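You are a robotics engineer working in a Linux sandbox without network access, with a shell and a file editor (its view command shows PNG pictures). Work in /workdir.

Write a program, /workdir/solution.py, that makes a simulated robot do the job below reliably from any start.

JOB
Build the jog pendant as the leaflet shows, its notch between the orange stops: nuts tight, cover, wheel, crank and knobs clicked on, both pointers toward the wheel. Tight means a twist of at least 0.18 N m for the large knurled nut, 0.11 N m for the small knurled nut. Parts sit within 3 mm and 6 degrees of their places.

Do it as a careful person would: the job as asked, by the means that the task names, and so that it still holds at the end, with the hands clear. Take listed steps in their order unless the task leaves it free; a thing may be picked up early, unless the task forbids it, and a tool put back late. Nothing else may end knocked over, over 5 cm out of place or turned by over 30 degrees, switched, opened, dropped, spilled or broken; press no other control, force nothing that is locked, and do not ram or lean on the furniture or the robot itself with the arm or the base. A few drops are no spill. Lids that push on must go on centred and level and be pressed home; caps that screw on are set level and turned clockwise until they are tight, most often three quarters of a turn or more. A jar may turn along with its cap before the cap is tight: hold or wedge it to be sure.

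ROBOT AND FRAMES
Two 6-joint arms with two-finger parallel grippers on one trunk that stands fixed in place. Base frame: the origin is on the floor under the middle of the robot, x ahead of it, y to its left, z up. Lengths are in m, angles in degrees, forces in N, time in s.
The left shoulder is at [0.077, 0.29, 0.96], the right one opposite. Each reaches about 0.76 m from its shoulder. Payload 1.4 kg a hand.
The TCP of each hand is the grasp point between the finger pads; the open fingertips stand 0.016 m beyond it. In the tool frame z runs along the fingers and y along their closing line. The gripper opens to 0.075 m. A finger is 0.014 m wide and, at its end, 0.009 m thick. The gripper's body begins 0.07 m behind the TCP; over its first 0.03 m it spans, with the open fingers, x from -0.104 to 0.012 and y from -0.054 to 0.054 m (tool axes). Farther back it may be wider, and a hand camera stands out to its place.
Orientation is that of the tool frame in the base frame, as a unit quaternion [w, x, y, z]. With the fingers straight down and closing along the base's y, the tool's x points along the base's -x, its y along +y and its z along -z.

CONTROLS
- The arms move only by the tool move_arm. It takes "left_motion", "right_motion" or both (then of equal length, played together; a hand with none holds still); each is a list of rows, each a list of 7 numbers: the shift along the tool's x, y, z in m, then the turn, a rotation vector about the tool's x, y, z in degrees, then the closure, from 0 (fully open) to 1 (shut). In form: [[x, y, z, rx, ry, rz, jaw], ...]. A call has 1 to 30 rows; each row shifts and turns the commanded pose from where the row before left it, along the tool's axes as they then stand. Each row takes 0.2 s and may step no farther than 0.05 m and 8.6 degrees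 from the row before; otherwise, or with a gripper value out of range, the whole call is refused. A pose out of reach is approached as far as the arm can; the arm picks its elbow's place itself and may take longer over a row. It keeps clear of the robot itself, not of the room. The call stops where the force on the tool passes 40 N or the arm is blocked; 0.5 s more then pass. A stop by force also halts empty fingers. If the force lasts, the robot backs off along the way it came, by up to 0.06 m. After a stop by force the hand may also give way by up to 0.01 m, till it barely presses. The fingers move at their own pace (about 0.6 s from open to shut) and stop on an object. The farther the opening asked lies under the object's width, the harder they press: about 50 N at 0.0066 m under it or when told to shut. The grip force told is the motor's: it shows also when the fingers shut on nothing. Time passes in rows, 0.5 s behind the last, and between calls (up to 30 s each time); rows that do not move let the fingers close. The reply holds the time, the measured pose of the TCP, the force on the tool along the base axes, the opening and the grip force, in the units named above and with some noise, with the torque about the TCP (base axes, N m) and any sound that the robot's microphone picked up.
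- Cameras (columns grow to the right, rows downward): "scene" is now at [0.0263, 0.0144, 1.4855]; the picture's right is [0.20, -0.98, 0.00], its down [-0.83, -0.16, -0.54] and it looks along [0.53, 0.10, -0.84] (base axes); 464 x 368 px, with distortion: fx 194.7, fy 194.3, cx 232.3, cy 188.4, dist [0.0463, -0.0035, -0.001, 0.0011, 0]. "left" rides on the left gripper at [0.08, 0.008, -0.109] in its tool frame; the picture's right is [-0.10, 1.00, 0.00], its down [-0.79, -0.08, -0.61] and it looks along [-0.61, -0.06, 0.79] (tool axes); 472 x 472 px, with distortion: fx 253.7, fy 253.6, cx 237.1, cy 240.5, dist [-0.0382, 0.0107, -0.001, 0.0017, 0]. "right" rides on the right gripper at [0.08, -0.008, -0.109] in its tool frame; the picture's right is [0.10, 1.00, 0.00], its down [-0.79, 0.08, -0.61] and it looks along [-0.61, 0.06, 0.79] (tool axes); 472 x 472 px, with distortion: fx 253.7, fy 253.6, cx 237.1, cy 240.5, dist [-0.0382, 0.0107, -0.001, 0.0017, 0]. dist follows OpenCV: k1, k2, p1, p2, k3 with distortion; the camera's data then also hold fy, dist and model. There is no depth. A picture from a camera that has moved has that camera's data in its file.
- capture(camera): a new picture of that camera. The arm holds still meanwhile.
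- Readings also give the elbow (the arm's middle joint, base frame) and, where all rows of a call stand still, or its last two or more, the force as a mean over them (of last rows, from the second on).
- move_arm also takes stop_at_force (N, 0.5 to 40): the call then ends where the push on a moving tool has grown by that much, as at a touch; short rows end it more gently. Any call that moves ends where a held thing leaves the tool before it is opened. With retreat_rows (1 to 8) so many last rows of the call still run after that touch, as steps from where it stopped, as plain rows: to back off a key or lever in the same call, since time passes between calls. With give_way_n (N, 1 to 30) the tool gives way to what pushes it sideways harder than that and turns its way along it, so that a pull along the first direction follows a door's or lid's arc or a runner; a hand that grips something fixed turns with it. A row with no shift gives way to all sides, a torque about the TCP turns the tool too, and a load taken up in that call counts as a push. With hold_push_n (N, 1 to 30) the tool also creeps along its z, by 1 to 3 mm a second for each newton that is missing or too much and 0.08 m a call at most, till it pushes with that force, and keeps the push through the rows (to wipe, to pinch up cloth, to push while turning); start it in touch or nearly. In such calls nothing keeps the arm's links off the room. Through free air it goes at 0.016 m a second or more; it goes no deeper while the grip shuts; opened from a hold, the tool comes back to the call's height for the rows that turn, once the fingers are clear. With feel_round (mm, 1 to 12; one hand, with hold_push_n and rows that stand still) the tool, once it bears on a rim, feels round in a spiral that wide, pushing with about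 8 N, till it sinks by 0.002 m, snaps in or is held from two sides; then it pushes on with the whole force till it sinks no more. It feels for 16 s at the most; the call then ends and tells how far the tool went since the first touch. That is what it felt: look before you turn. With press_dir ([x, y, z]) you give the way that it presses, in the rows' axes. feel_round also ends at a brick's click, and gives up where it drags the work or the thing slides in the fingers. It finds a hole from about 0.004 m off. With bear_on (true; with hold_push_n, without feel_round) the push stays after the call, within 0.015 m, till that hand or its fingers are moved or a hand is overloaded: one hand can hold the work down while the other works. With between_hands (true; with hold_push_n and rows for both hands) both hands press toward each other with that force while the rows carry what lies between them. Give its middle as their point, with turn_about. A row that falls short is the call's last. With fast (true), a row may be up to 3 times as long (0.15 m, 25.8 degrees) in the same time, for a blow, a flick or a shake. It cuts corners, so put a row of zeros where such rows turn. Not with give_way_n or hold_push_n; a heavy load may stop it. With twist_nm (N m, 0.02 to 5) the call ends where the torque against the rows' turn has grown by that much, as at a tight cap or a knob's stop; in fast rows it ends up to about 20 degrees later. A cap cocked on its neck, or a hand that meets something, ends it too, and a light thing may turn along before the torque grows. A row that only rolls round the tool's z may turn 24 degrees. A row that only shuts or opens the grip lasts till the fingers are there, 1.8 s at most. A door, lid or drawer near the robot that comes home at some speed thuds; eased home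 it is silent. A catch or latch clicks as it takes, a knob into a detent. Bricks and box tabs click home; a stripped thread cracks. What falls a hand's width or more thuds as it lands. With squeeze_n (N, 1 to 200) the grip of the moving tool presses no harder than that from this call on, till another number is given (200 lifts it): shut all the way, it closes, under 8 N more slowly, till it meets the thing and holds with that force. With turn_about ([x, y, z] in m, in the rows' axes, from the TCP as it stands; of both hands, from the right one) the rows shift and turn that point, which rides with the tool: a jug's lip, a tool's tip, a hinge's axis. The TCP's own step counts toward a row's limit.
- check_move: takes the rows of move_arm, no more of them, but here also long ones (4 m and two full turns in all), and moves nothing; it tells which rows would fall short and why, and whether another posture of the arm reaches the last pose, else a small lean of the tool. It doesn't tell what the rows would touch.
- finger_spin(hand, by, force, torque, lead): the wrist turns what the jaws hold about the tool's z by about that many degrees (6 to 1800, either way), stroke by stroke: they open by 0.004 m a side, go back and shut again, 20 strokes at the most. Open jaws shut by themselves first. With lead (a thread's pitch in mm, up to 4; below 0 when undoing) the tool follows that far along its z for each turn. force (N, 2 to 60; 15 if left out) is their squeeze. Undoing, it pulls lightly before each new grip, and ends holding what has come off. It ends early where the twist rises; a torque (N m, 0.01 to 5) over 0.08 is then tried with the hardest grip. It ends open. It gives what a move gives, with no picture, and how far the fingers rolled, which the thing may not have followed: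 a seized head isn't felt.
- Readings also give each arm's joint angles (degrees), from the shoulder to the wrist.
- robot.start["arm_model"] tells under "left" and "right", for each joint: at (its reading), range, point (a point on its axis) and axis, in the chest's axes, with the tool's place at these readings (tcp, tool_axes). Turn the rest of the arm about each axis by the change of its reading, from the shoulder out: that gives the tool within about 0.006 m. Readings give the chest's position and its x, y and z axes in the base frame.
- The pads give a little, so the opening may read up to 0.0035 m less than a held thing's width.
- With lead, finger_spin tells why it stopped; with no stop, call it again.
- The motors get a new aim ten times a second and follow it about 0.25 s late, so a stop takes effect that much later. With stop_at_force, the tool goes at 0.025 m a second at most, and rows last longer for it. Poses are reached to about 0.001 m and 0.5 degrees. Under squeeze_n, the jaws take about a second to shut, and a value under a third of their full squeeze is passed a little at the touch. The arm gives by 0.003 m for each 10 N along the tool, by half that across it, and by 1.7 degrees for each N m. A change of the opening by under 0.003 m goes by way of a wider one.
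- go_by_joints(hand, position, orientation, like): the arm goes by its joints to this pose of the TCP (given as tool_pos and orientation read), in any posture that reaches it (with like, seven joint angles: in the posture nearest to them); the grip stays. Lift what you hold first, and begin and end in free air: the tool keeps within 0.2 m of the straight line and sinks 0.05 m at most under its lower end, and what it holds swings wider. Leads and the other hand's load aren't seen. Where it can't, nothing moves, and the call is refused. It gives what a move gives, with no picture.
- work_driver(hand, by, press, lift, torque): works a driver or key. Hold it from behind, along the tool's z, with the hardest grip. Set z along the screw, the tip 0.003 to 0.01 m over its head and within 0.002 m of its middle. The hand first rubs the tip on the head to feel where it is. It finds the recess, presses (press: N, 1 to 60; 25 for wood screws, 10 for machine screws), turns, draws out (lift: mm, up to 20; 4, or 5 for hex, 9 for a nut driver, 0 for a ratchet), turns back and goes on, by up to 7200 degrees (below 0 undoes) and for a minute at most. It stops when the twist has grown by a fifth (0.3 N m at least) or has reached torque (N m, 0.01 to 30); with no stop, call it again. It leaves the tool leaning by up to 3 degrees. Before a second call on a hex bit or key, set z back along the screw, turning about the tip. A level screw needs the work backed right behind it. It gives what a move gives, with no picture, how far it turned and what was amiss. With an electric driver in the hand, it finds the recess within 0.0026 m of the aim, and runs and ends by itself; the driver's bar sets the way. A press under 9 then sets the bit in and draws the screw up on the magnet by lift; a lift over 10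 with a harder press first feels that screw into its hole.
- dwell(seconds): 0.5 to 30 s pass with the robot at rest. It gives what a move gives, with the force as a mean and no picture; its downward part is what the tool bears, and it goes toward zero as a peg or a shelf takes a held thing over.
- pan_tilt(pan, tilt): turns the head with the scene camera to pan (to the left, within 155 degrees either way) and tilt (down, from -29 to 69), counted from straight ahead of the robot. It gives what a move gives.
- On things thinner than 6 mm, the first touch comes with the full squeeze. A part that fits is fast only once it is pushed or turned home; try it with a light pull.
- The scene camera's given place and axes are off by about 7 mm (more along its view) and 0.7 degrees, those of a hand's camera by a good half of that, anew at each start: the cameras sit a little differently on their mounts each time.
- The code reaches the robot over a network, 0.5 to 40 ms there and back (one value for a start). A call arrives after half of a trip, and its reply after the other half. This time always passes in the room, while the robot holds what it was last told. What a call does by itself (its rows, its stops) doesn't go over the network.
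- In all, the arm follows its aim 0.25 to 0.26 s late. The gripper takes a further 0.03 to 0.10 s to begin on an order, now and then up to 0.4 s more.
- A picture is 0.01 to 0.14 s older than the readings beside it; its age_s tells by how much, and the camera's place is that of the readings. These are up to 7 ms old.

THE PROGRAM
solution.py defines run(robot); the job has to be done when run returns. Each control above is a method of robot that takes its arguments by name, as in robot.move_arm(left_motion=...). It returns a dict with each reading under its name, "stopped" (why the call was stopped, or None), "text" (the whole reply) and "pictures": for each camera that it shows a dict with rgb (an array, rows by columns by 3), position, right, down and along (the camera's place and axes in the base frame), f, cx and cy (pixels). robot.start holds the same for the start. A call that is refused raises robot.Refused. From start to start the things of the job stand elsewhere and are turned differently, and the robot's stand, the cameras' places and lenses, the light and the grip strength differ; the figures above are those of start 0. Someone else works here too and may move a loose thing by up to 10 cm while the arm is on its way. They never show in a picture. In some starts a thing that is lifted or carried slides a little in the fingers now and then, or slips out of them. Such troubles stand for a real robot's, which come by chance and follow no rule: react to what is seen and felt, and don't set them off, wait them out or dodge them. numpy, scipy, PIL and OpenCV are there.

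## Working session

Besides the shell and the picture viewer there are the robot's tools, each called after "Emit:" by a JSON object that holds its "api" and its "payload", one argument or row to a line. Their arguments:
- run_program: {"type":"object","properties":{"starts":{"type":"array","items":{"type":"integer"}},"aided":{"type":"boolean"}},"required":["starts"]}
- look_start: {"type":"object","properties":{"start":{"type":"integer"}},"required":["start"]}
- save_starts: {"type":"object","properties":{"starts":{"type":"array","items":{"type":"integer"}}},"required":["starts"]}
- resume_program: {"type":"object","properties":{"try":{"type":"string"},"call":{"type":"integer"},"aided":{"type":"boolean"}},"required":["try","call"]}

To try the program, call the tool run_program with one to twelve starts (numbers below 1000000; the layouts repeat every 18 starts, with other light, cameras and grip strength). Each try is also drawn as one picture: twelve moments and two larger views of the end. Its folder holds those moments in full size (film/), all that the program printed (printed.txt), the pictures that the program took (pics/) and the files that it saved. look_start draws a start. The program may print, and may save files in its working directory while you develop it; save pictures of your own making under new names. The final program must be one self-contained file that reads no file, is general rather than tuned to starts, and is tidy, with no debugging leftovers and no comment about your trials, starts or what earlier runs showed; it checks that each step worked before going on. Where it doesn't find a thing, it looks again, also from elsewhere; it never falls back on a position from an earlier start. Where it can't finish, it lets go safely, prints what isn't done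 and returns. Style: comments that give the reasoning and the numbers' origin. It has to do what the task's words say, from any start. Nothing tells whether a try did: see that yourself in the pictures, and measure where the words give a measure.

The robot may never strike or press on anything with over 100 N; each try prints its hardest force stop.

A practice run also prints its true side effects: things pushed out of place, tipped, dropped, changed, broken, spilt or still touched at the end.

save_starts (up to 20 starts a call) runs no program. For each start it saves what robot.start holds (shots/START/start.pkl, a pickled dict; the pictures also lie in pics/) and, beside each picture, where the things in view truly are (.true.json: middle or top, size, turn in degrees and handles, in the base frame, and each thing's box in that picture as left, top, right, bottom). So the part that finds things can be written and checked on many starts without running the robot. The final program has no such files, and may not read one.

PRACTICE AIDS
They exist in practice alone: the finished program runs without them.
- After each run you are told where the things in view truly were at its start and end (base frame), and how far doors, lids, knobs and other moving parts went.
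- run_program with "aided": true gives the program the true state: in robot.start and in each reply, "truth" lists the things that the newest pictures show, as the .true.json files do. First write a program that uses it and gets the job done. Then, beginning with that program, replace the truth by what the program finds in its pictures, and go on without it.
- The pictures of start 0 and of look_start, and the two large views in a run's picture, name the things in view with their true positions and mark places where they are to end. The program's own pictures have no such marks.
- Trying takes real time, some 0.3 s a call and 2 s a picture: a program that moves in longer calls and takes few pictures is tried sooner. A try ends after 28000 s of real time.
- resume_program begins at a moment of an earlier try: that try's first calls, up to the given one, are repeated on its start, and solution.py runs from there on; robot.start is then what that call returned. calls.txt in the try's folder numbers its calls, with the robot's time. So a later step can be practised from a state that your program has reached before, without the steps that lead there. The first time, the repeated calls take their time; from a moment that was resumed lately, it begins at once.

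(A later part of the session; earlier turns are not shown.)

View /workdir/v/a.png

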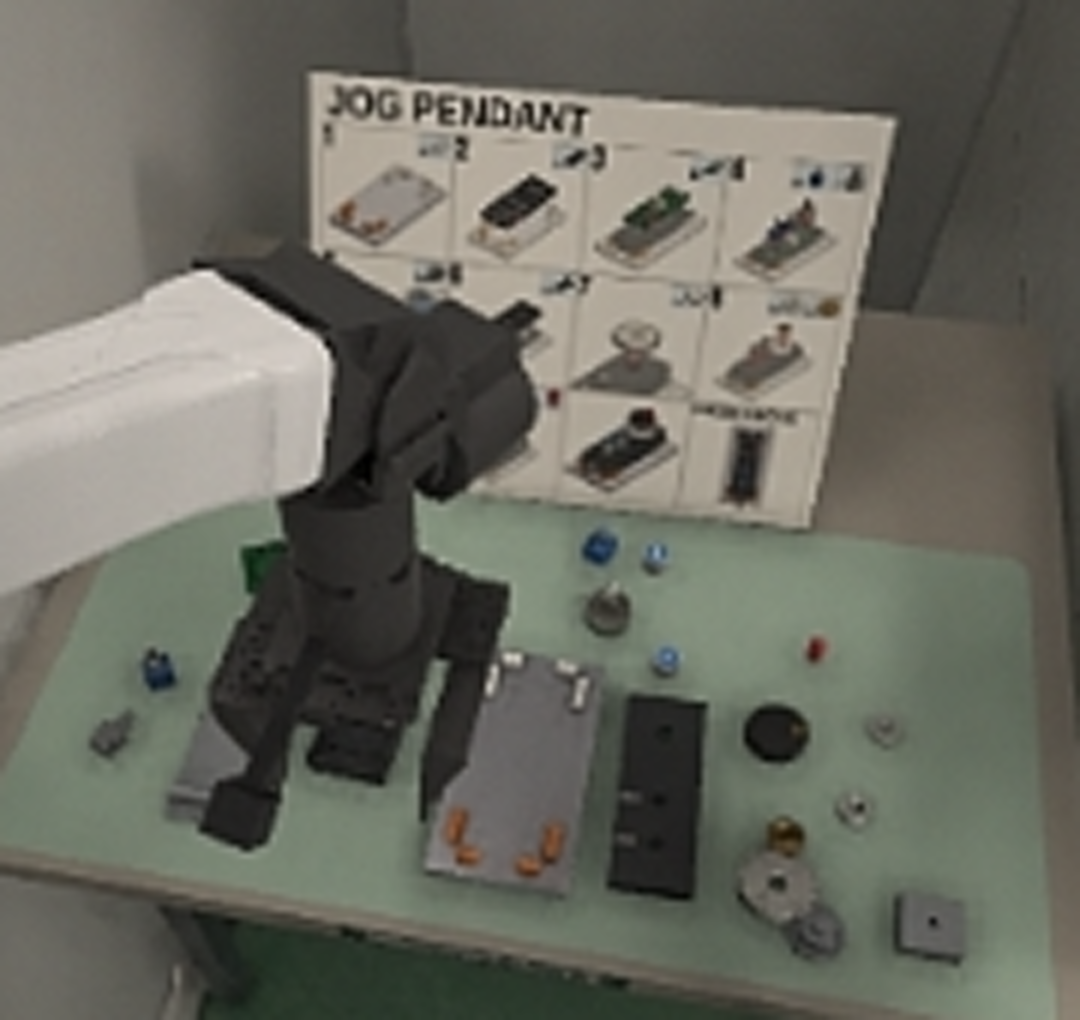

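View /workdir/v/b.png

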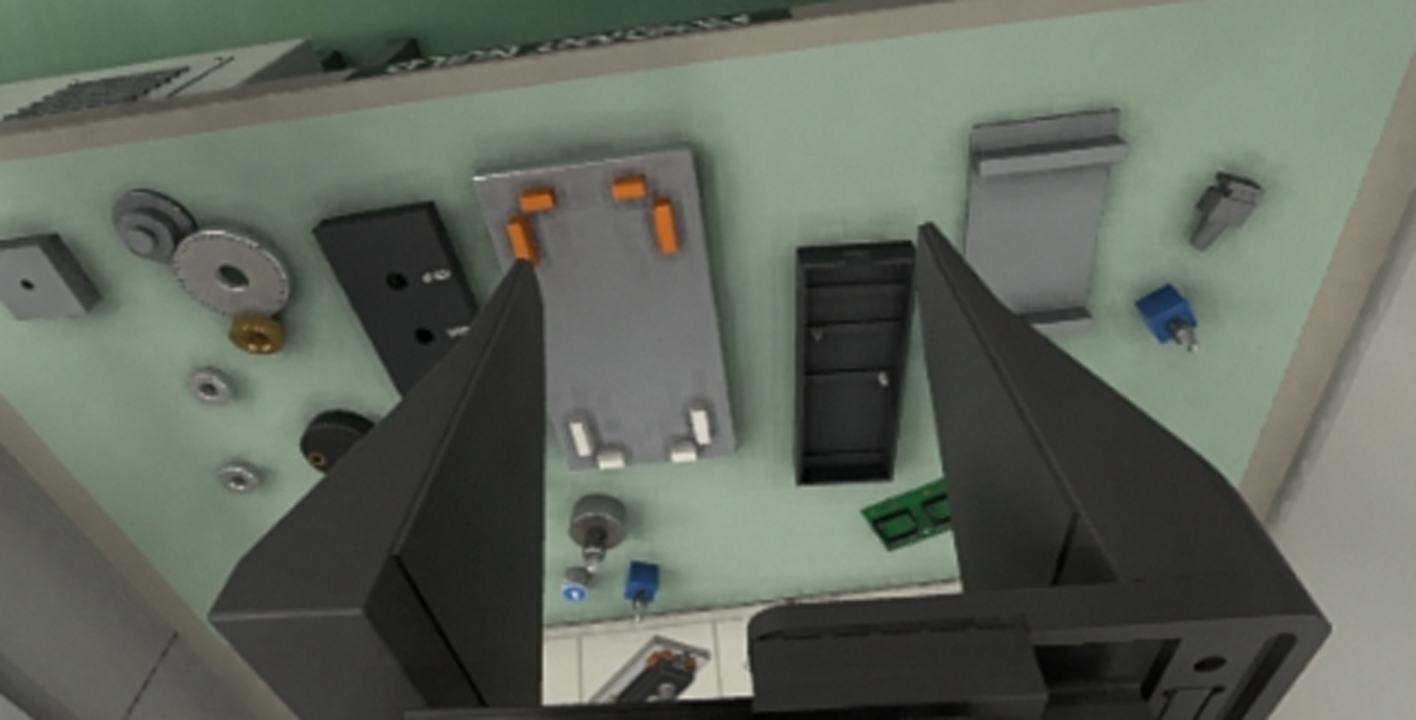

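```bash
cd /workdir; python3 -c "
import json
for s in range(18):
    T={}
    for c in ['scene','left','right']:
        for t in json.load(open(f'shots/{s}/pics/000_{c}.true.json'))['things']:
            T[(t['name'],str(t.get('centre')))]=t
    print('start',s)
    for k,t in T.items():
        if 'yaw' in t: print('   ',t['name'],t['centre'],t['yaw'],t['tilt'],t['foot_top_z'][0], t['size'] if t['name'] not in ('back shell','circuit board','round encoder','rotary switch','cable gland','scale ring','front cover','large knurled nut','hand wheel','small knurled nut','selector knob','assembly cradle') else '',{a:b for a,b in t.items() if a not in ('name','centre','yaw','tilt','foot_top_z','size','box')} or '')
        else: print('   ',t)
" | tail -n +65
python3 -c "
import pickle,cv2,numpy as np
ims=[]
for s in range(18):
    d=pickle.load(open(f'shots/{s}/start.pkl','rb'))
    ims.append(d['pictures']['scene']['rgb'][40:290,80:400,::-1])
for k in range(2):
    m=np.vstack([np.hstack(ims[k*9+r*3:k*9+r*3+3]) for r in range(3)])
    cv2.imwrite(f'v/m{k}.png',cv2.resize(m,None,fx=2,fy=2,interpolation=cv2.INTER_CUBIC))
"
```

```text
    selector knob [0.536, 0.084, 0.748] -82.0 0 0.74  
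    selector knob [0.577, 0.045, 0.748] -94.0 0 0.74  
    {'name': 'step knob', 'centre': [0.402, -0.559, 1.001], 'handles': [[0.4, -0.558, 1.002]], 'moves': 'turns', 'axis': [-0.71, 0.07, 0.71], 'pivot': [0.409, -0.559, 0.993], 'now': -0.0, 'shut_open': [0.0, -90.0], 'box': [-4, 384, 37, 434]}
    {'name': 'axis knob', 'centre': [0.431, -0.556, 1.03], 'handles': [[0.429, -0.556, 1.032]], 'moves': 'turns', 'axis': [-0.71, 0.07, 0.71], 'pivot': [0.439, -0.557, 1.022], 'now': -0.0, 'shut_open': [0.0, -135.0], 'box': [-3, 448, 35, 481]}
start 4
    back shell [0.397, 0.166, 0.749] -87.0 0 0.74  
    circuit board [0.471, 0.305, 0.765] -85.0 0 0.756  
    round encoder [0.533, 0.126, 0.763] 172.0 0 0.74  
    rotary switch [0.586, 0.332, 0.76] -138.0 0 0.74  
    rotary switch [0.53, 0.202, 0.76] 98.0 0 0.74  
    cable gland [0.356, 0.392, 0.747] 84.0 0 0.74  
    scale ring [0.461, -0.18, 0.743] 37.0 0 0.74  
    front cover [0.444, -0.083, 0.746] 92.0 0 0.74  
    large knurled nut [0.5, -0.16, 0.744] -107.0 0 0.74  
    hand wheel [0.565, -0.211, 0.747] -87.0 0 0.74  
    crank handle [0.437, -0.297, 0.746] -114.0 86 0.736 [0.013, 0.013, 0.027] 
    small knurled nut [0.444, -0.278, 0.744] -86.0 0 0.74  
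    small knurled nut [0.6, -0.267, 0.744] -123.0 0 0.74  
    selector knob [0.586, -0.013, 0.748] 83.0 0 0.74  
    assembly cradle [0.45, 0.03, 0.752] -90.0 0 0.74  
    board rest [0.464, 0.274, 0.748] -85.0 0 0.74 [0.066, 0.12, 0.016] 
start 5
    back shell [0.39, 0.247, 0.749] -100.0 0 0.74  
    circuit board [0.395, 0.4, 0.762] -133.0 12 0.74  
    round encoder [0.526, 0.483, 0.763] -7.0 0 0.74  
    rotary switch [0.524, 0.233, 0.76] 132.0 0 0.74  
    cable gland [0.547, 0.351, 0.747] -97.0 0 0.74  
    scale ring [0.563, -0.16, 0.743] -112.0 0 0.74  
    front cover [0.402, 0.019, 0.746] -88.0 0 0.74  
    large knurled nut [0.407, -0.092, 0.744] 103.0 0 0.74  
    hand wheel [0.48, -0.075, 0.747] 59.0 0 0.74  
    crank handle [0.528, 0.12, 0.753] 140.0 0 0.74 [0.013, 0.013, 0.027] 
    small knurled nut [0.405, -0.193, 0.744] -79.0 0 0.74  
    small knurled nut [0.481, -0.217, 0.744] 121.0 0 0.74  
    selector knob [0.513, 0.038, 0.748] -102.0 0 0.74  
    selector knob [0.576, 0.048, 0.748] -90.0 0 0.74  
    handwheel pendant [0.41, -0.618, 1.022] -94.0 45 0.939 [0.073, 0.201, 0.03] 
    assembly cradle [0.4, 0.13, 0.752] -90.0 0 0.74  
start 6
    back shell [0.434, 0.237, 0.749] 90.0 0 0.74  
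    circuit board [0.439, 0.502, 0.749] 89.0 0 0.74  
    round encoder [0.49, 0.356, 0.763] 3.0 0 0.74  
    rotary switch [0.523, 0.422, 0.76] -94.0 0 0.74  
    rotary switch [0.363, 0.407, 0.76] -26.0 0 0.74  
    cable gland [0.321, 0.478, 0.747] -61.0 0 0.74  
    scale ring [0.391, -0.051, 0.751] -50.0 0 0.748  
    front cover [0.361, 0.017, 0.746] -89.0 0 0.74  
    large knurled nut [0.391, -0.048, 0.744] -121.0 0 0.74  
    hand wheel [0.481, -0.079, 0.747] -96.0 0 0.74  
    crank handle [0.293, -0.036, 0.753] -126.0 0 0.74 [0.013, 0.013, 0.027] 
    small knurled nut [0.421, -0.185, 0.744] -89.0 0 0.74  
    small knurled nut [0.421, -0.131, 0.744] 152.0 0 0.74  
    selector knob [0.554, 0.129, 0.748] -141.0 0 0.74  
    selector knob [0.531, 0.027, 0.748] -73.0 0 0.74  
    ring peg [0.335, -0.075, 0.748] -90.0 0 0.74 [0.04, 0.039, 0.017] 
start 7
    back shell [0.367, 0.218, 0.749] -93.0 0 0.74  
    circuit board [0.426, 0.316, 0.765] -87.0 0 0.756  
    round encoder [0.536, 0.244, 0.763] -47.0 0 0.74  
    rotary switch [0.543, 0.172, 0.76] 175.0 0 0.74  
    rotary switch [0.529, 0.429, 0.76] 168.0 0 0.74  
    cable gland [0.415, 0.397, 0.747] 58.0 0 0.74  
    scale ring [0.442, -0.123, 0.754] -40.0 7 0.746  
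    front cover [0.398, -0.031, 0.746] -86.0 0 0.74  
    large knurled nut [0.427, -0.115, 0.744] -103.0 0 0.74  
    hand wheel [0.488, -0.112, 0.747] -97.0 0 0.74  
    crank handle [0.605, -0.135, 0.753] 46.0 0 0.74 [0.013, 0.013, 0.027] 
    small knurled nut [0.396, -0.223, 0.744] -81.0 0 0.74  
    small knurled nut [0.448, -0.206, 0.744] 98.0 0 0.74  
    selector knob [0.564, 0.024, 0.748] -80.0 0 0.74  
    selector knob [0.56, -0.045, 0.748] -92.0 0 0.74  
    crank block [0.33, -0.21, 0.747] -90.0 0 0.74 [0.04, 0.04, 0.014] 
start 8
    back shell [0.424, 0.192, 0.749] -89.0 0 0.74  
    circuit board [0.409, 0.423, 0.757] 80.0 7 0.74  
    round encoder [0.565, 0.028, 0.763] -128.0 0 0.74  
    rotary switch [0.638, 0.302, 0.76] 48.0 0 0.74  
    rotary switch [0.302, 0.38, 0.76] -164.0 0 0.74  
    scale ring [0.458, -0.226, 0.749] 161.0 13 0.739  
    front cover [0.361, -0.044, 0.746] -90.0 0 0.74  
    large knurled nut [0.399, -0.129, 0.744] -58.0 0 0.74  
    hand wheel [0.552, -0.149, 0.747] 112.0 0 0.74  
    crank handle [0.447, -0.14, 0.753] 41.0 0 0.74 [0.013, 0.013, 0.027] 
    small knurled nut [0.383, -0.232, 0.744] -28.0 0 0.74  
    small knurled nut [0.44, -0.215, 0.744] -158.0 0 0.74  
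    selector knob [0.495, -0.021, 0.748] -97.0 0 0.74  
    selector knob [0.488, -0.13, 0.748] -67.0 0 0.74  
    assembly cradle [0.4, 0.08, 0.752] -90.0 0 0.74  
    board rest [0.375, 0.29, 0.748] -90.0 0 0.74 [0.066, 0.12, 0.016] 
start 9
    back shell [0.43, 0.247, 0.749] -100.0 0 0.74  
    circuit board [0.394, 0.345, 0.765] 127.0 5 0.751  
    round encoder [0.579, 0.096, 0.763] 55.0 0 0.74  
    rotary switch [0.296, 0.469, 0.76] -164.0 0 0.74  
    cable gland [0.361, 0.42, 0.747] -77.0 0 0.74  
    scale ring [0.327, 0.005, 0.756] 46.0 0 0.753  
    front cover [0.373, 0.009, 0.746] -87.0 0 0.74  
    large knurled nut [0.429, -0.058, 0.744] -85.0 0 0.74  
    hand wheel [0.495, -0.046, 0.747] 1.0 0 0.74  
    crank handle [0.385, -0.062, 0.753] 159.0 0 0.74 [0.013, 0.013, 0.027] 
    small knurled nut [0.396, -0.185, 0.744] -101.0 0 0.74  
    small knurled nut [0.517, -0.138, 0.744] -77.0 0 0.74  
    selector knob [0.551, 0.043, 0.748] 159.0 0 0.74  
    selector knob [0.429, -0.116, 0.748] -84.0 0 0.74  
    {'name': 'pendant cord', 'centre': [0.539, -0.487, 1.065], 'corners': [[0.62, -0.367, 1.16], [0.573, -0.371, 1.116], [0.484, -0.622, 1.09], [0.493, -0.621, 1.101]], 'top_z': 1.203, 'box': [81, 427, 120, 482]}
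    assembly cradle [0.4, 0.13, 0.752] -90.0 0 0.74  
start 10
    back shell [0.415, 0.293, 0.749] -83.0 0 0.74  
    circuit board [0.569, 0.403, 0.749] -173.0 0 0.74  
    round encoder [0.588, 0.211, 0.763] 67.0 0 0.74  
    rotary switch [0.613, 0.285, 0.76] -8.0 0 0.74  
    rotary switch [0.542, 0.548, 0.76] -55.0 0 0.74  
    cable gland [0.422, 0.491, 0.747] -48.0 0 0.74  
    scale ring [0.381, 0.08, 0.756] -111.0 0 0.753  
    front cover [0.412, 0.063, 0.746] -94.0 0 0.74  
    large knurled nut [0.442, -0.041, 0.744] -103.0 0 0.74  
    hand wheel [0.557, -0.041, 0.747] -116.0 0 0.74  
    crank handle [0.459, -0.101, 0.753] -172.0 0 0.74 [0.013, 0.013, 0.027] 
    small knurled nut [0.448, -0.153, 0.744] -81.0 0 0.74  
    small knurled nut [0.51, -0.164, 0.744] 50.0 0 0.74  
    selector knob [0.606, 0.123, 0.748] -71.0 0 0.74  
    selector knob [0.54, 0.098, 0.748] -84.0 0 0.74  
    {'name': 'step knob', 'centre': [0.402, -0.558, 1.001], 'handles': [[0.4, -0.558, 1.002]], 'moves': 'turns', 'axis': [-0.71, 0.07, 0.71], 'pivot': [0.41, -0.559, 0.993], 'now': -0.0, 'shut_open': [0.0, -90.0], 'box': [-4, 360, 43, 407]}
start 11
    back shell [0.362, 0.299, 0.749] 109.0 0 0.74  
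    circuit board [0.425, 0.492, 0.758] -20.0 16 0.742  
    rotary switch [0.556, 0.261, 0.76] -143.0 0 0.74  
    rotary switch [0.331, 0.512, 0.76] 135.0 0 0.74  
    cable gland [0.477, 0.558, 0.747] 137.0 0 0.74  
    scale ring [0.296, 0.01, 0.753] 31.0 23 0.736  
    front cover [0.359, 0.051, 0.746] -85.0 0 0.74  
    large knurled nut [0.389, -0.028, 0.744] -118.0 0 0.74  
    hand wheel [0.579, 0.083, 0.747] -91.0 0 0.74  
    crank handle [0.501, -0.148, 0.753] -95.0 0 0.74 [0.013, 0.013, 0.027] 
    small knurled nut [0.439, -0.038, 0.744] -97.0 0 0.74  
    small knurled nut [0.45, -0.12, 0.744] -96.0 0 0.74  
    selector knob [0.505, 0.078, 0.748] 39.0 0 0.74  
    selector knob [0.538, -0.019, 0.748] -100.0 0 0.74  
    handwheel pendant [0.41, -0.568, 1.022] -94.0 45 0.939 [0.073, 0.201, 0.03] 
    assembly cradle [0.4, 0.18, 0.752] -90.0 0 0.74  
start 12
    back shell [0.371, 0.2, 0.749] -91.0 0 0.74  
    circuit board [0.548, 0.205, 0.749] 166.0 0 0.74  
    round encoder [0.421, 0.367, 0.763] 21.0 0 0.74  
    rotary switch [0.478, 0.268, 0.76] -140.0 0 0.74  
    rotary switch [0.332, 0.394, 0.76] 36.0 0 0.74  
    cable gland [0.436, 0.432, 0.747] -123.0 0 0.74  
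    scale ring [0.378, -0.133, 0.749] -138.0 5 0.744  
    front cover [0.372, -0.044, 0.746] -89.0 0 0.74  
    large knurled nut [0.406, -0.152, 0.744] -104.0 0 0.74  
    hand wheel [0.551, -0.137, 0.747] -102.0 0 0.74  
    crank handle [0.382, -0.212, 0.753] -153.0 0 0.74 [0.013, 0.013, 0.027] 
    small knurled nut [0.5, -0.206, 0.744] -95.0 0 0.74  
    small knurled nut [0.435, -0.236, 0.744] -58.0 0 0.74  
    selector knob [0.562, -0.016, 0.748] 140.0 0 0.74  
    selector knob [0.473, -0.147, 0.748] -74.0 0 0.74  
    board rest [0.375, 0.29, 0.748] -90.0 0 0.74 [0.066, 0.12, 0.016] 
start 13
    back shell [0.404, 0.132, 0.749] -88.0 0 0.74  
    circuit board [0.346, 0.212, 0.763] -96.0 9 0.744  
    round encoder [0.454, 0.346, 0.763] 45.0 0 0.74  
    rotary switch [0.327, 0.306, 0.76] -71.0 0 0.74  
    rotary switch [0.525, 0.102, 0.76] -176.0 0 0.74  
    cable gland [0.467, 0.221, 0.747] 0.0 0 0.74  
    scale ring [0.537, -0.252, 0.743] 91.0 0 0.74  
    front cover [0.405, -0.097, 0.746] -86.0 0 0.74  
    large knurled nut [0.41, -0.164, 0.744] -94.0 0 0.74  
    hand wheel [0.472, -0.173, 0.747] -79.0 0 0.74  
    crank handle [0.39, -0.206, 0.753] 53.0 0 0.74 [0.013, 0.013, 0.027] 
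    small knurled nut [0.38, -0.279, 0.744] -67.0 0 0.74  
    small knurled nut [0.439, -0.249, 0.744] -55.0 0 0.74  
    selector knob [0.542, 0.018, 0.748] -114.0 0 0.74  
    selector knob [0.567, -0.079, 0.748] -68.0 0 0.74  
    ring peg [0.335, -0.175, 0.748] -90.0 0 0.74 [0.04, 0.039, 0.017] 
start 14
    back shell [0.465, 0.197, 0.749] -76.0 0 0.74  
    circuit board [0.459, 0.359, 0.759] 60.0 26 0.74  
    round encoder [0.622, 0.202, 0.763] -93.0 0 0.74  
    rotary switch [0.354, 0.276, 0.76] 119.0 0 0.74  
    rotary switch [0.428, 0.447, 0.76] -77.0 0 0.74  
    cable gland [0.676, 0.387, 0.747] -158.0 0 0.74  
    scale ring [0.462, -0.144, 0.748] 106.0 10 0.739  
    front cover [0.452, -0.039, 0.746] -83.0 0 0.74  
    large knurled nut [0.491, -0.131, 0.744] -95.0 0 0.74  
    hand wheel [0.607, -0.14, 0.747] -130.0 0 0.74  
    crank handle [0.451, -0.228, 0.753] 83.0 0 0.74 [0.013, 0.013, 0.027] 
    small knurled nut [0.544, -0.154, 0.744] -115.0 0 0.74  
    small knurled nut [0.535, -0.211, 0.744] -101.0 0 0.74  
    selector knob [0.604, 0.106, 0.748] -66.0 0 0.74  
    selector knob [0.588, 0.034, 0.748] 168.0 0 0.74  
    {'name': 'step knob', 'centre': [0.402, -0.659, 1.001], 'handles': [[0.4, -0.658, 1.002]], 'moves': 'turns', 'axis': [-0.71, 0.07, 0.71], 'pivot': [0.409, -0.659, 0.993], 'now': -0.0, 'shut_open': [0.0, -90.0], 'box': [-5, 330, 18, 358]}
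start 15
    back shell [0.5, 0.131, 0.749] -89.0 0 0.74  
    circuit board [0.467, 0.199, 0.76] -88.0 30 0.74  
    round encoder [0.636, 0.303, 0.763] -81.0 0 0.74  
    rotary switch [0.572, 0.278, 0.76] 106.0 0 0.74  
    rotary switch [0.471, 0.37, 0.76] 114.0 0 0.74  
    cable gland [0.568, 0.332, 0.747] -54.0 0 0.74  
    scale ring [0.434, -0.263, 0.757] -175.0 0 0.754  
    front cover [0.471, -0.075, 0.746] -89.0 0 0.74  
    large knurled nut [0.503, -0.178, 0.744] -88.0 0 0.74  
    hand wheel [0.637, -0.046, 0.747] -97.0 0 0.74  
    crank handle [0.492, -0.225, 0.753] -174.0 0 0.74 [0.013, 0.013, 0.027] 
    small knurled nut [0.63, -0.217, 0.744] -127.0 0 0.74  
    small knurled nut [0.584, -0.245, 0.744] -111.0 0 0.74  
    selector knob [0.568, -0.168, 0.748] -63.0 0 0.74  
    selector knob [0.622, -0.161, 0.748] -65.0 0 0.74  
    ring peg [0.435, -0.175, 0.748] -90.0 0 0.74 [0.04, 0.039, 0.017] 
start 16
    back shell [0.407, 0.293, 0.749] -73.0 0 0.74  
    circuit board [0.392, 0.407, 0.763] 38.0 10 0.744  
    round encoder [0.547, 0.366, 0.763] -139.0 0 0.74  
    rotary switch [0.546, 0.508, 0.76] -21.0 0 0.74  
    cable gland [0.327, 0.4, 0.747] -143.0 0 0.74  
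    scale ring [0.37, -0.175, 0.743] 32.0 0 0.74  
    front cover [0.417, 0.051, 0.746] -85.0 0 0.74  
    large knurled nut [0.442, -0.03, 0.744] -84.0 0 0.74  
    hand wheel [0.515, -0.034, 0.747] -85.0 0 0.74  
    crank handle [0.609, -0.092, 0.753] 75.0 0 0.74 [0.013, 0.013, 0.027] 
    small knurled nut [0.467, -0.145, 0.744] -74.0 0 0.74  
    small knurled nut [0.459, -0.082, 0.744] 120.0 0 0.74  
    selector knob [0.561, 0.044, 0.748] -111.0 0 0.74  
    {'name': 'step knob', 'centre': [0.402, -0.559, 1.001], 'handles': [[0.4, -0.558, 1.002]], 'moves': 'turns', 'axis': [-0.71, 0.07, 0.71], 'pivot': [0.409, -0.559, 0.993], 'now': -0.0, 'shut_open': [0.0, -90.0], 'box': [-4, 369, 33, 415]}
    {'name': 'axis knob', 'centre': [0.431, -0.556, 1.03], 'handles': [[0.429, -0.556, 1.032]], 'moves': 'turns', 'axis': [-0.71, 0.07, 0.71], 'pivot': [0.439, -0.557, 1.022], 'now': -0.0, 'shut_open': [0.0, -135.0], 'box': [-3, 432, 28, 481]}
    handwheel pendant [0.46, -0.568, 1.022] -94.0 45 0.939 [0.073, 0.201, 0.03] 
start 17
    back shell [0.419, 0.231, 0.749] -89.0 0 0.74  
    circuit board [0.406, 0.377, 0.762] -110.0 18 0.74  
    round encoder [0.593, 0.229, 0.763] 74.0 0 0.74  
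    rotary switch [0.63, 0.293, 0.76] -44.0 0 0.74  
    rotary switch [0.52, 0.362, 0.76] 38.0 0 0.74  
    cable gland [0.342, 0.423, 0.747] 144.0 0 0.74  
    scale ring [0.446, -0.052, 0.743] 16.0 0 0.74  
    front cover [0.427, 0.02, 0.746] -88.0 0 0.74  
    large knurled nut [0.481, -0.063, 0.747] -81.0 16 0.738  
    hand wheel [0.593, 0.05, 0.747] -84.0 0 0.74  
    crank handle [0.504, -0.119, 0.753] -73.0 0 0.74 [0.013, 0.013, 0.027] 
    small knurled nut [0.465, -0.168, 0.744] 41.0 0 0.74  
    small knurled nut [0.58, -0.112, 0.744] -106.0 0 0.74  
    selector knob [0.54, 0.034, 0.748] 62.0 0 0.74  
    selector knob [0.576, -0.022, 0.748] -87.0 0 0.74  
    ring peg [0.385, -0.075, 0.748] -90.0 0 0.74 [0.04, 0.039, 0.017] 
```

View /workdir/v/m0.png

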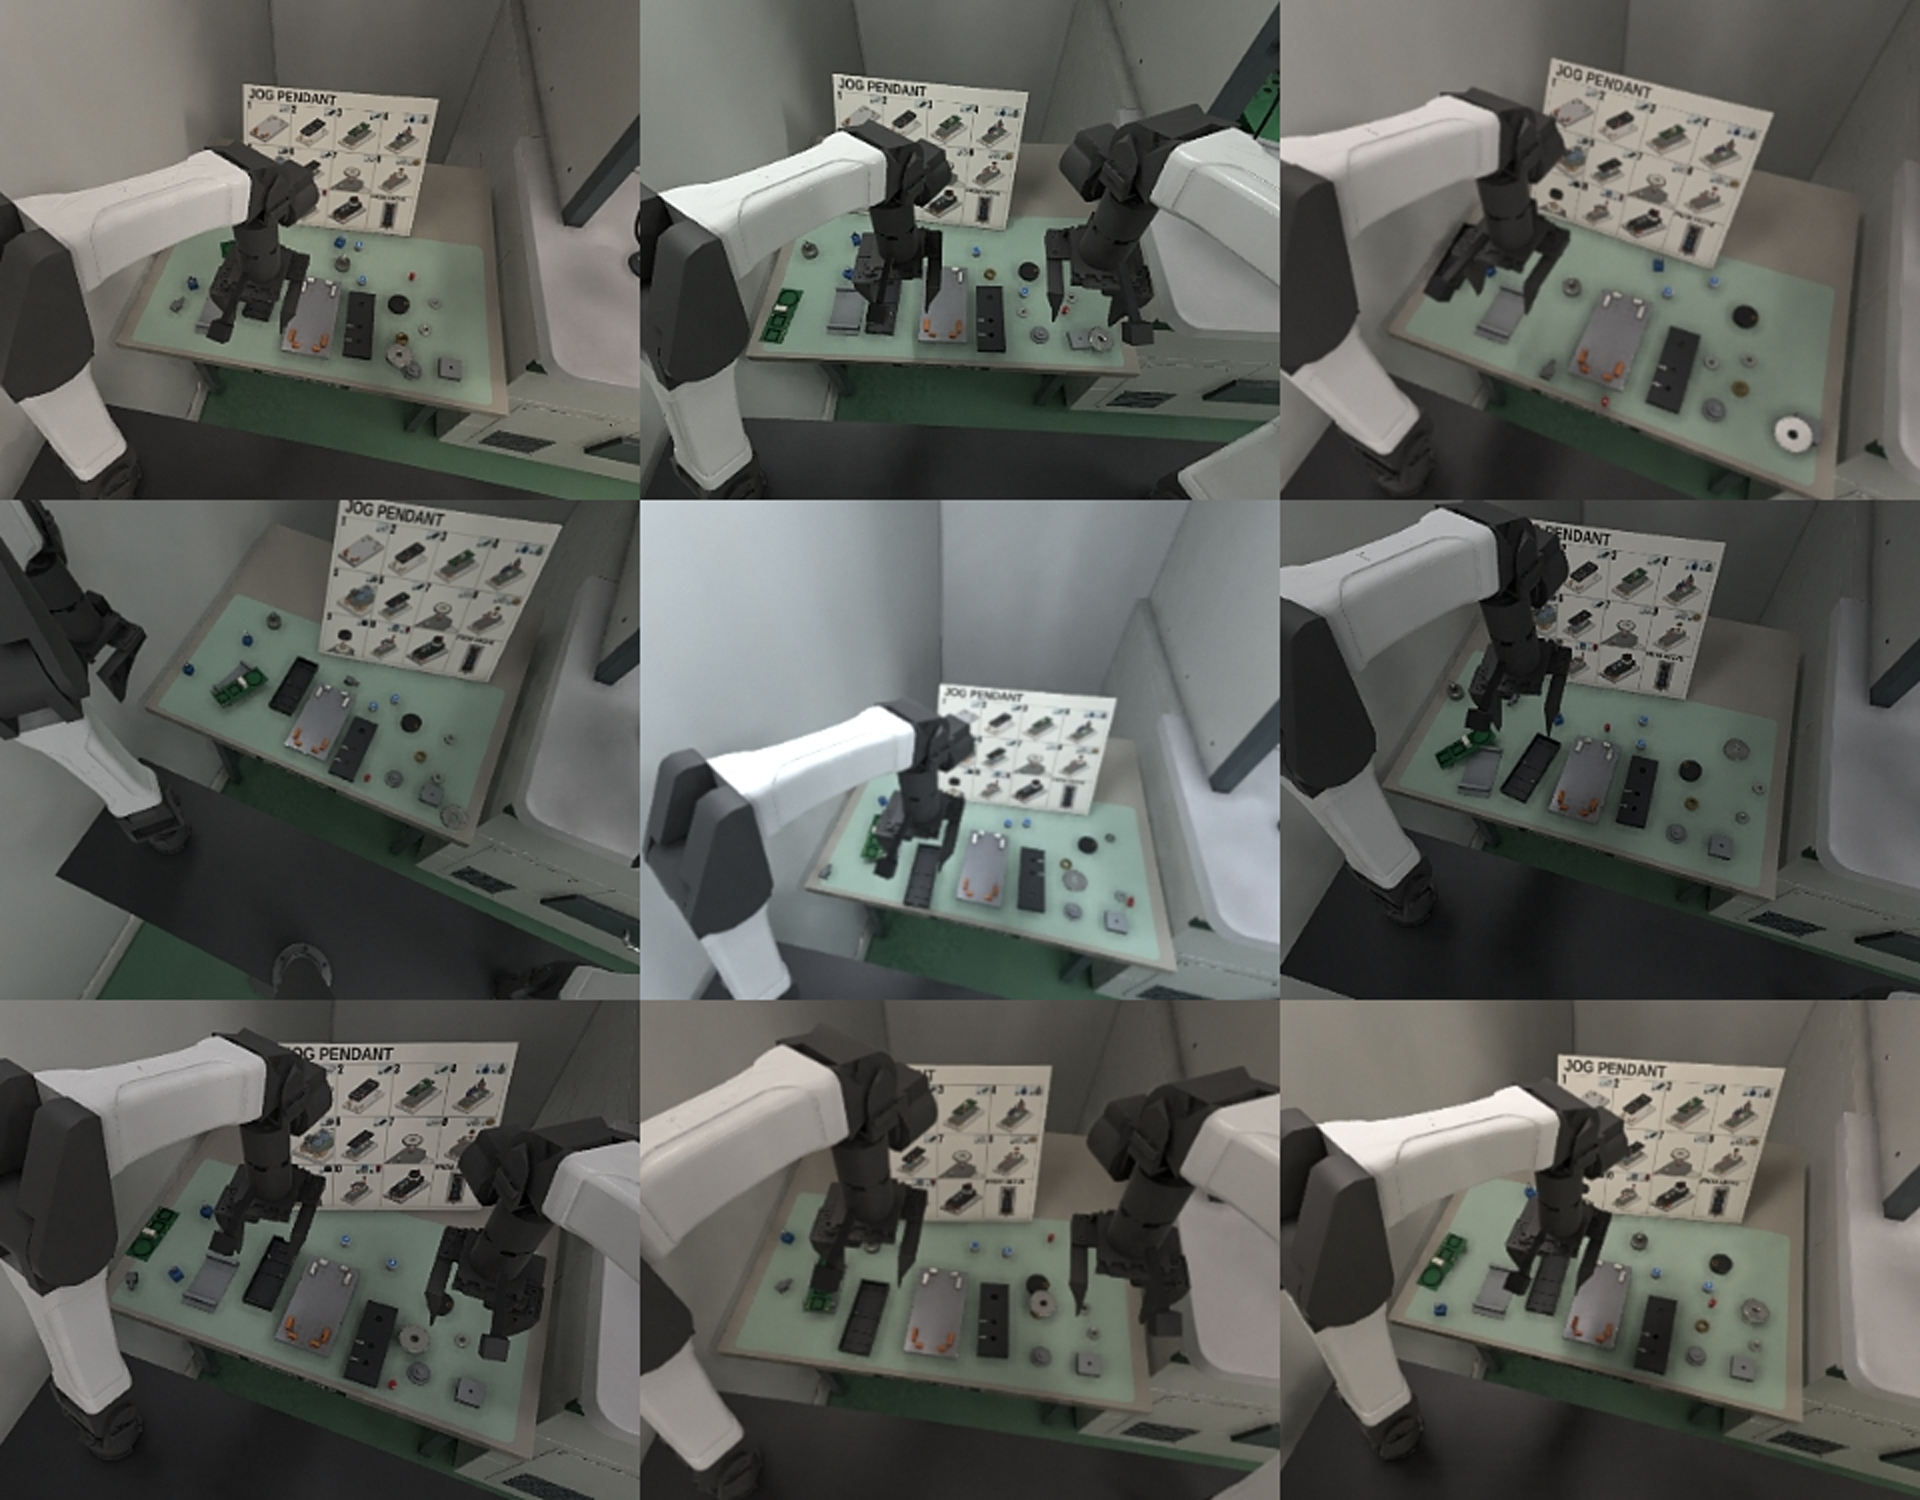

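```bash
cd /workdir; cat > lib0.py <<'EOF'
import numpy as np, cv2, time, pickle
from scipy.spatial.transform import Rotation as Rot
def quat2R(q): return Rot.from_quat([q[1],q[2],q[3],q[0]]).as_matrix()
def R2quat(R):
    q=Rot.from_matrix(R).as_quat(); return [q[3],q[0],q[1],q[2]]
DOWN=np.diag([-1.,1,-1])
def rz(a): return Rot.from_euler('z',a,degrees=True).as_matrix()
def ry(a): return Rot.from_euler('y',a,degrees=True).as_matrix()
def rx(a): return Rot.from_euler('x',a,degrees=True).as_matrix()
def rows_to(p0,R0,p1,R1,jaw,step=0.04,turn=8.0,nmin=1):
    rv=Rot.from_matrix(R0.T@R1).as_rotvec()
    n=max(nmin,int(np.ceil(max(np.linalg.norm(p1-p0)/step,np.degrees(np.linalg.norm(rv))/turn))))
    rows=[];R=R0
    for i in range(n):
        rows.append([*(R.T@(p1-p0)/n),*np.degrees(rv/n),jaw]); R=R@Rot.from_rotvec(rv/n).as_matrix()
    return [[float(x) for x in r] for r in rows]
EOF
cat lib0.py > solution.py; cat >> solution.py <<'EOF'
def run(robot):
    print(robot.start.keys()); print(robot.start.get('arm_model')); print(robot.start.get('truth'))
    print([a for a in dir(robot) if not a.startswith('_')])
    st={'r':robot.start}
    def pose(h): return np.array(st['r'][h+'_tool_pos']),quat2R(st['r'][h+'_orientation'])
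    def go(h,p,R,jaw=0):
        p0,R0=pose(h)
        rows=rows_to(p0,R0,np.array(p),R,jaw)
        t=time.time()
        r=robot.move_arm(**{h+'_motion':rows}); st['r']=r
        p1,R1=pose(h)
        print('go',p,'err',np.round((p1-p)*1000,1),np.round(Rot.from_matrix(R1@R.T).as_rotvec(degrees=True),1),r['stopped'],list(r['pictures']),r[h+'_contact_force'],r['time_s'],round(time.time()-t,2))
        return r
    r=go('left',[0.3,0.40,0.96],DOWN)
    print(r['text']); print(r.keys())
    for i in range(3):
        r=robot.move_arm(left_motion=[[0,0,0,0,0,0,0]]); print(r['left_tool_pos'],r['left_orientation'],r['time_s']); st['r']=r
    robot.capture(camera='scene')
    go('right',[0.35,-0.2,0.98],DOWN)
    for y,z,x in [(-0.05,0.98,0.62),(0.07,0.98,0.62),(0.17,0.98,0.62),(0.17,0.91,0.60),(0.07,0.91,0.60),(-0.05,0.91,0.60)]:
        go('right',[x,y,z],ry(-50)@DOWN)
        t=time.time()
        r=robot.capture(camera='right'); print(time.time()-t, r['time_s'])
    print(r['text']); print(r.keys())
EOF
```

```text
(no output)
```

Emit:
{"api": "run_program", "payload": {
  "starts": [0],
  "aided": true
}}

```text
start 0: the program crashed; ended at 9 s after 8 calls; force stops 0; side effects: none; picture: runs/003_start0/film.png
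truly, at the start (base frame, m): back shell middle [0.497, 0.197, 0.749], turned -94.0 degrees; circuit board middle [0.616, 0.274, 0.749], turned 23.0 degrees; round encoder middle [0.598, 0.035, 0.763], turned -24.0 degrees; rotary switch middle [0.663, 0.052, 0.76], turned -23.0 degrees; rotary switch middle [0.478, 0.364, 0.76], turned -60.0 degrees; cable gland middle [0.423, 0.379, 0.747], turned 69.0 degrees; scale ring middle [0.393, -0.11, 0.745], turned -97.0 degrees; front cover middle [0.448, -0.022, 0.746], turned -87.0 degrees; large knurled nut middle [0.429, -0.113, 0.748], turned 62.0 degrees; hand wheel middle [0.513, -0.101, 0.747], turned -82.0 degrees; small knurled nut middle [0.462, -0.16, 0.744], turned -20.0 degrees; small knurled nut middle [0.533, -0.179, 0.744], turned -121.0 degrees; selector knob middle [0.561, -0.014, 0.748], turned -85.0 degrees; selector knob middle [0.661, 0.006, 0.748], turned -90.0 degrees; assembly cradle middle [0.45, 0.08, 0.752], turned -90.0 degrees; handwheel pendant middle [0.46, -0.668, 1.022], turned -94.0 degrees
truly, at the end (base frame, m): back shell middle [0.497, 0.197, 0.749], turned -94.0 degrees; circuit board middle [0.616, 0.274, 0.749], turned 23.0 degrees; round encoder middle [0.598, 0.035, 0.763], turned -24.0 degrees; rotary switch middle [0.663, 0.052, 0.76], turned -23.0 degrees; rotary switch middle [0.478, 0.364, 0.76], turned -60.0 degrees; cable gland middle [0.423, 0.379, 0.747], turned 69.0 degrees; scale ring middle [0.393, -0.11, 0.745], turned -97.0 degrees; front cover middle [0.448, -0.022, 0.746], turned -87.0 degrees; large knurled nut middle [0.429, -0.113, 0.748], turned 62.0 degrees; hand wheel middle [0.513, -0.101, 0.747], turned -82.0 degrees; small knurled nut middle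 [0.462, -0.16, 0.744], turned -20.0 degrees; small knurled nut middle [0.533, -0.179, 0.744], turned -121.0 degrees; selector knob middle [0.561, -0.014, 0.748], turned -85.0 degrees; selector knob middle [0.661, 0.006, 0.748], turned -90.0 degrees; board rest middle [0.425, 0.29, 0.748], turned -90.0 degrees; leaflet middle [0.805, 0.1, 0.873], turned -87.0 degrees
', 'centre': [0.45, 0.08, 0.752], 'size': [0.1, 0.19, 0.023], 'yaw': -90.0, 'tilt': 0, 'foot_top_z': [0.74, 0.763]}, {'name': 'handwheel pendant', 'centre': [0.46, -0.668, 1.022], 'size': [0.073, 0.201, 0.03], 'yaw': -94.0, 'tilt': 45, 'foot_top_z': [0.939, 1.105]}]
['Refused', 'start']
go [0.3, 0.4, 0.96] err [-2.7  0.5 -1.5] [0.1 0.2 0.1] None [] [-3.0, -1.5, -2.6] 2.1 0.95
time_s: 2.1
left_tool_pos: [0.2973, 0.4005, 0.9585]
left_orientation: [-0.002, -0.001, 1.0, 0.001]
left_contact_force: [-3.0, -1.5, -2.6]
left_wrist_torque: [0.07, -0.01, 0.02]
left_opening: 0.075
left_gripper_force: 0.1
left_joint angles: [-19.3, 6.2, 0.0, 102.9, 71.0, 90.2, -19.2]
left_elbow: [0.1076, 0.3154, 1.2239]
right_tool_pos: [0.2594, -0.469, 0.9577]
right_orientation: [0.0, 0.001, 1.0, -0.008]
right_contact_force: [0.5, -0.2, 0.1]
right_wrist_torque: [0.01, 0.01, 0.0]
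right_opening: 0.0747
right_gripper_force: 0.1
right_joint angles: [-34.3, 4.8, 0.0, 104.6, 70.0, 90.7, -34.2]
right_elbow: [0.094, -0.3237, 1.2215]
left joints allow a turn about the tool's z of: [100.0, -140.0]
chest position: [-0.0005, 0.0005, 0.9595]
chest axes: [[1.0, 0.0, 0.0], [0.0, 1.0, 0.0], [0.0, 0.0, 1.0]]
head pan, tilt: [11.3, 57.6]
dict_keys(['stopped', 'text', 'time_s', 'left_tool_pos', 'left_orientation', 'left_contact_force', 'left_wrist_torque', 'left_opening', 'left_gripper_force', 'left_joint angles', 'left_elbow', 'right_tool_pos', 'right_orientation', 'right_contact_force', 'right_wrist_torque', 'right_opening', 'right_gripper_force', 'right_joint angles', 'right_elbow', "left joints allow a turn about the tool's z of", 'chest position', 'chest axes', 'head pan, tilt', 'truth', 'pictures'])
[0.2976, 0.4003, 0.9586] [-0.002, -0.001, 1.0, 0.002] 2.8
[0.2977, 0.4003, 0.9586] [-0.002, -0.001, 1.0, 0.002] 3.5
[0.2977, 0.4003, 0.9586] [-0.002, -0.001, 1.0, 0.002] 4.2
go [0.35, -0.2, 0.98] err [-2.  -0.6  0.5] [ 0.  -0.1  0.1] None [] [-5.8, -2.3, -3.6] 6.4 0.84
go [0.62, -0.05, 0.98] err [-0.5  2.3  1.8] [ 0.1 -0.1 -0.3] None [] [8.4, 4.4, 2.1] 8.7 0.89
Traceback (most recent call last):
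  File "solution.py", line 39, in run
    r=robot.capture(camera='right'); print(time.time()-t, r['time_s'])
                                                          ~^^^^^^^^^^
KeyError: 'time_s'
```

```bash
cd /workdir; ls -R runs/003_start0; cut -c1-2500 runs/003_start0/printed.txt | head -3; cat runs/003_start0/calls.txt; sed -i "s/print(time.time()-t, r\['time_s'\])/print(time.time()-t)/; s/print(robot.start.keys()); print(robot.start.get('arm_model')); print(robot.start.get('truth'))/pass/" solution.py; sed -i "s/    print(r\['text'\]); print(r.keys())$/    print(r.keys())/" solution.py
```

```text
runs/003_start0:
calls.txt
film
film.png
pics
printed.txt
solution.py

runs/003_start0/film:
00_0s.png
01_0s.png
02_0s.png
03_4s.png
04_4s.png
05_4s.png
06_4s.png
07_4s.png
08_4s.png
09_9s.png
10_9s.png
11_9s.png

runs/003_start0/pics:
000_left.json
000_left.png
000_right.json
000_right.png
000_scene.json
000_scene.png
005_scene.json
005_scene.png
008_right.json
008_right.png
dict_keys(['stopped', 'text', 'time_s', 'left_tool_pos', 'left_orientation', 'left_contact_force', 'left_wrist_torque', 'left_opening', 'left_gripper_force', 'left_joint angles', 'left_elbow', 'right_tool_pos', 'right_orientation', 'right_contact_force', 'right_wrist_torque', 'right_opening', 'right_gripper_force', 'right_joint angles', 'right_elbow', 'chest position', 'chest axes', 'head pan, tilt', 'truth', 'pictures', 'arm_model'])
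{'left': {'at': [28.91, 12.2, 0.0, 95.89, 71.82, 89.62, 28.93], 'range': [[-148.0, 173.0], [-88.0, 118.0], [0.0, 0.0], [2.0, 175.0], [-88.0, 88.0], [2.0, 178.0], [-118.0, 118.0]], 'point': [[0.06, 0.3, -0.0409], [0.0775, 0.2903, 0.0], [0.0775, 0.2903, 0.0], [0.1263, 0.2633, 0.258], [0.3465, 0.1418, 0.239], [0.3812, 0.1226, 0.165], [0.3466, 0.1415, 0.1297]], 'axis': [[0.0, 0.0, -1.0], [0.4834, 0.8754, 0.0], [0.0, 0.0, 0.0], [0.4834, 0.8754, 0.0], [0.4834, 0.8754, 0.0], [0.8754, -0.4834, 0.0015], [0.0019, 0.0066, 1.0]], 'slides': [False, False, False, False, False, False, False], 'tcp': [0.3023, 0.1406, -0.0012], 'tool_axes': [[-1.0, -0.0004, 0.0019], [-0.0004, 1.0, -0.0066], [-0.0019, -0.0066, -1.0]]}, 'right': {'at': [-34.27, 4.81, 0.0, 104.62, 69.96, 90.68, -34.21], 'range': [[-148.0, 173.0], [-88.0, 118.0], [0.0, 0.0], [2.0, 175.0], [-88.0, 88.0], [2.0, 178.0], [-118.0, 118.0]], 'point': [[0.06, -0.3, -0.0409], [0.0765, -0.3112, 0.0], [0.0765, -0.3112, 0.0], [0.0949, -0.3237, 0.2631], [0.3023, -0.4651, 0.2381], [0.3355, -0.4878, 0.1645], [0.303, -0.4661, 0.1288]], 'axis': [[0.0, 0.0, 1.0], [0.5631, 0.8264, 0.0], [0.0, 0.0, 0.0], [0.5631, 0.8264, 0.0], [0.5631, 0.8264, 0.0], [-0.8263, 0.5631, -0.0105], [0.002, -0.0157, -0.9999]], 'slides': [False, False, False, False, False, False, False], 'tcp': [0.2592, -0.4681, -0.0022], 'tool_axes': [[-1.0, 0.0012, -0.002], [0.0012, 0.9999, -0.0157], [0.002, -0.0157, -0.9999]]}}
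[{'name': 'back shell', 'centre': [0.497, 0.197, 0.749], 'size': [0.058, 0.156, 0.018], 'yaw': -94.0, 'tilt': 0, 'foot_top_z': [0.74, 0.758]}, {'name': 'circuit board', 'centre': [0.616, 0.274, 0.749], 'size': [0.049, 0.132, 0.018], 'yaw': 23.0, 'tilt': 0, 'foot_top_z': [0.74, 0.757]}, {'name': 'round encoder', 'centre': [0.598, 0.035, 0.763], 'size': [0.036, 0.035, 0.046], 'yaw': -24.0, 'tilt': 0, 'foot_top_z': [0.74, 0.786]}, {'name': 'rotary switch', 'centre': [0.663, 0.052, 0.76], 'size': [0.02, 0.02, 0.04], 'yaw': -23.0, 'tilt': 0, 'foot_top_z': [0.74, 0.78]}, {'name': 'rotary switch', 'centre': [0.478, 0.364, 0.76], 'size': [0.02, 0.02, 0.04], 'yaw': -60.0, 'tilt': 0, 'foot_top_z': [0.74, 0.78]}, {'name': 'cable gland', 'centre': [0.423, 0.379, 0.747], 'size': [0.019, 0.036, 0.014], 'yaw': 69.0, 'tilt': 0, 'foot_top_z': [0.74, 0.753]}, {'name': 'scale ring', 'centre': [0.393, -0.11, 0.745], 'size': [0.055, 0.055, 0.006], 'yaw': -97.0, 'tilt': 5, 'foot_top_z': [0.739, 0.752]}, {'name': 'front cover', 'centre': [0.448, -0.022, 0.746], 'size': [0.058, 0.156, 0.013], 'yaw': -87.0, 'tilt': 0, 'foot_top_z': [0.74, 0.753]}, {'name': 'large knurled nut', 'centre': [0.429, -0.113, 0.748], 'size': [0.027, 0.025, 0.008], 'yaw': 62.0, 'tilt': 19, 'foot_top_z': [0.738, 0.757]}, {'name': 'hand wheel', 'centre': [0.513, -0.101, 0.747], 'size': [0.046, 0.046, 0.014], 'yaw': -82.0, 'tilt': 0, 'foot_top_z': [0.74, 0.754]}, {'name': 'small knurled nut', 'centre': [0.462, -0.16, 0.744], 'size': [0.024, 0.022, 0.008], 'yaw': -20.0, 'tilt': 0, 'foot_top_z': [0.74, 0.748]}, {'name': 'small knurled nut', 'centre': [0.533, -0.179, 0.744], 'size': [0.024, 0.022, 0.008], 'yaw': -121.0, 'tilt': 0, 'foot_top_z': [0.74, 0.748]}, {'name': 'selector knob', 'centre': [0.561, -0.014, 0.748], 'size':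 [0.021, 0.02, 0.016], 'yaw': -85.0, 'tilt': 0, 'foot_top_z': [0.74, 0.755]}, {'name': 'selector knob', 'centre': [0.661, 0.006, 0.748], 'size': [0.021, 0.02, 0.016], 'yaw': -90.0, 'tilt': 0, 'foot_top_z': [0.74, 0.755]}, {'name': 'assembly cradle', 'centre': [0.45, 0.08, 0.752], 'size': [0.1, 0.19, 0.023], 'yaw': -90.0, 'tilt': 0, 'foot_top_z': [0.74, 0.763]}, {'name': 'handwheel pendant', 'centre': [0.46, -0.668, 1.022], 'size': [0.073, 0.201, 0.03], 'yaw': -94.0, 'tilt': 45, 'foot_top_z': [0.939, 1.105]}]
1 2.1 s move_arm
2 2.8 s move_arm
3 3.5 s move_arm
4 4.2 s move_arm
5 4.2 s capture
6 6.4 s move_arm
7 8.7 s move_arm
8 8.7 s capture
```

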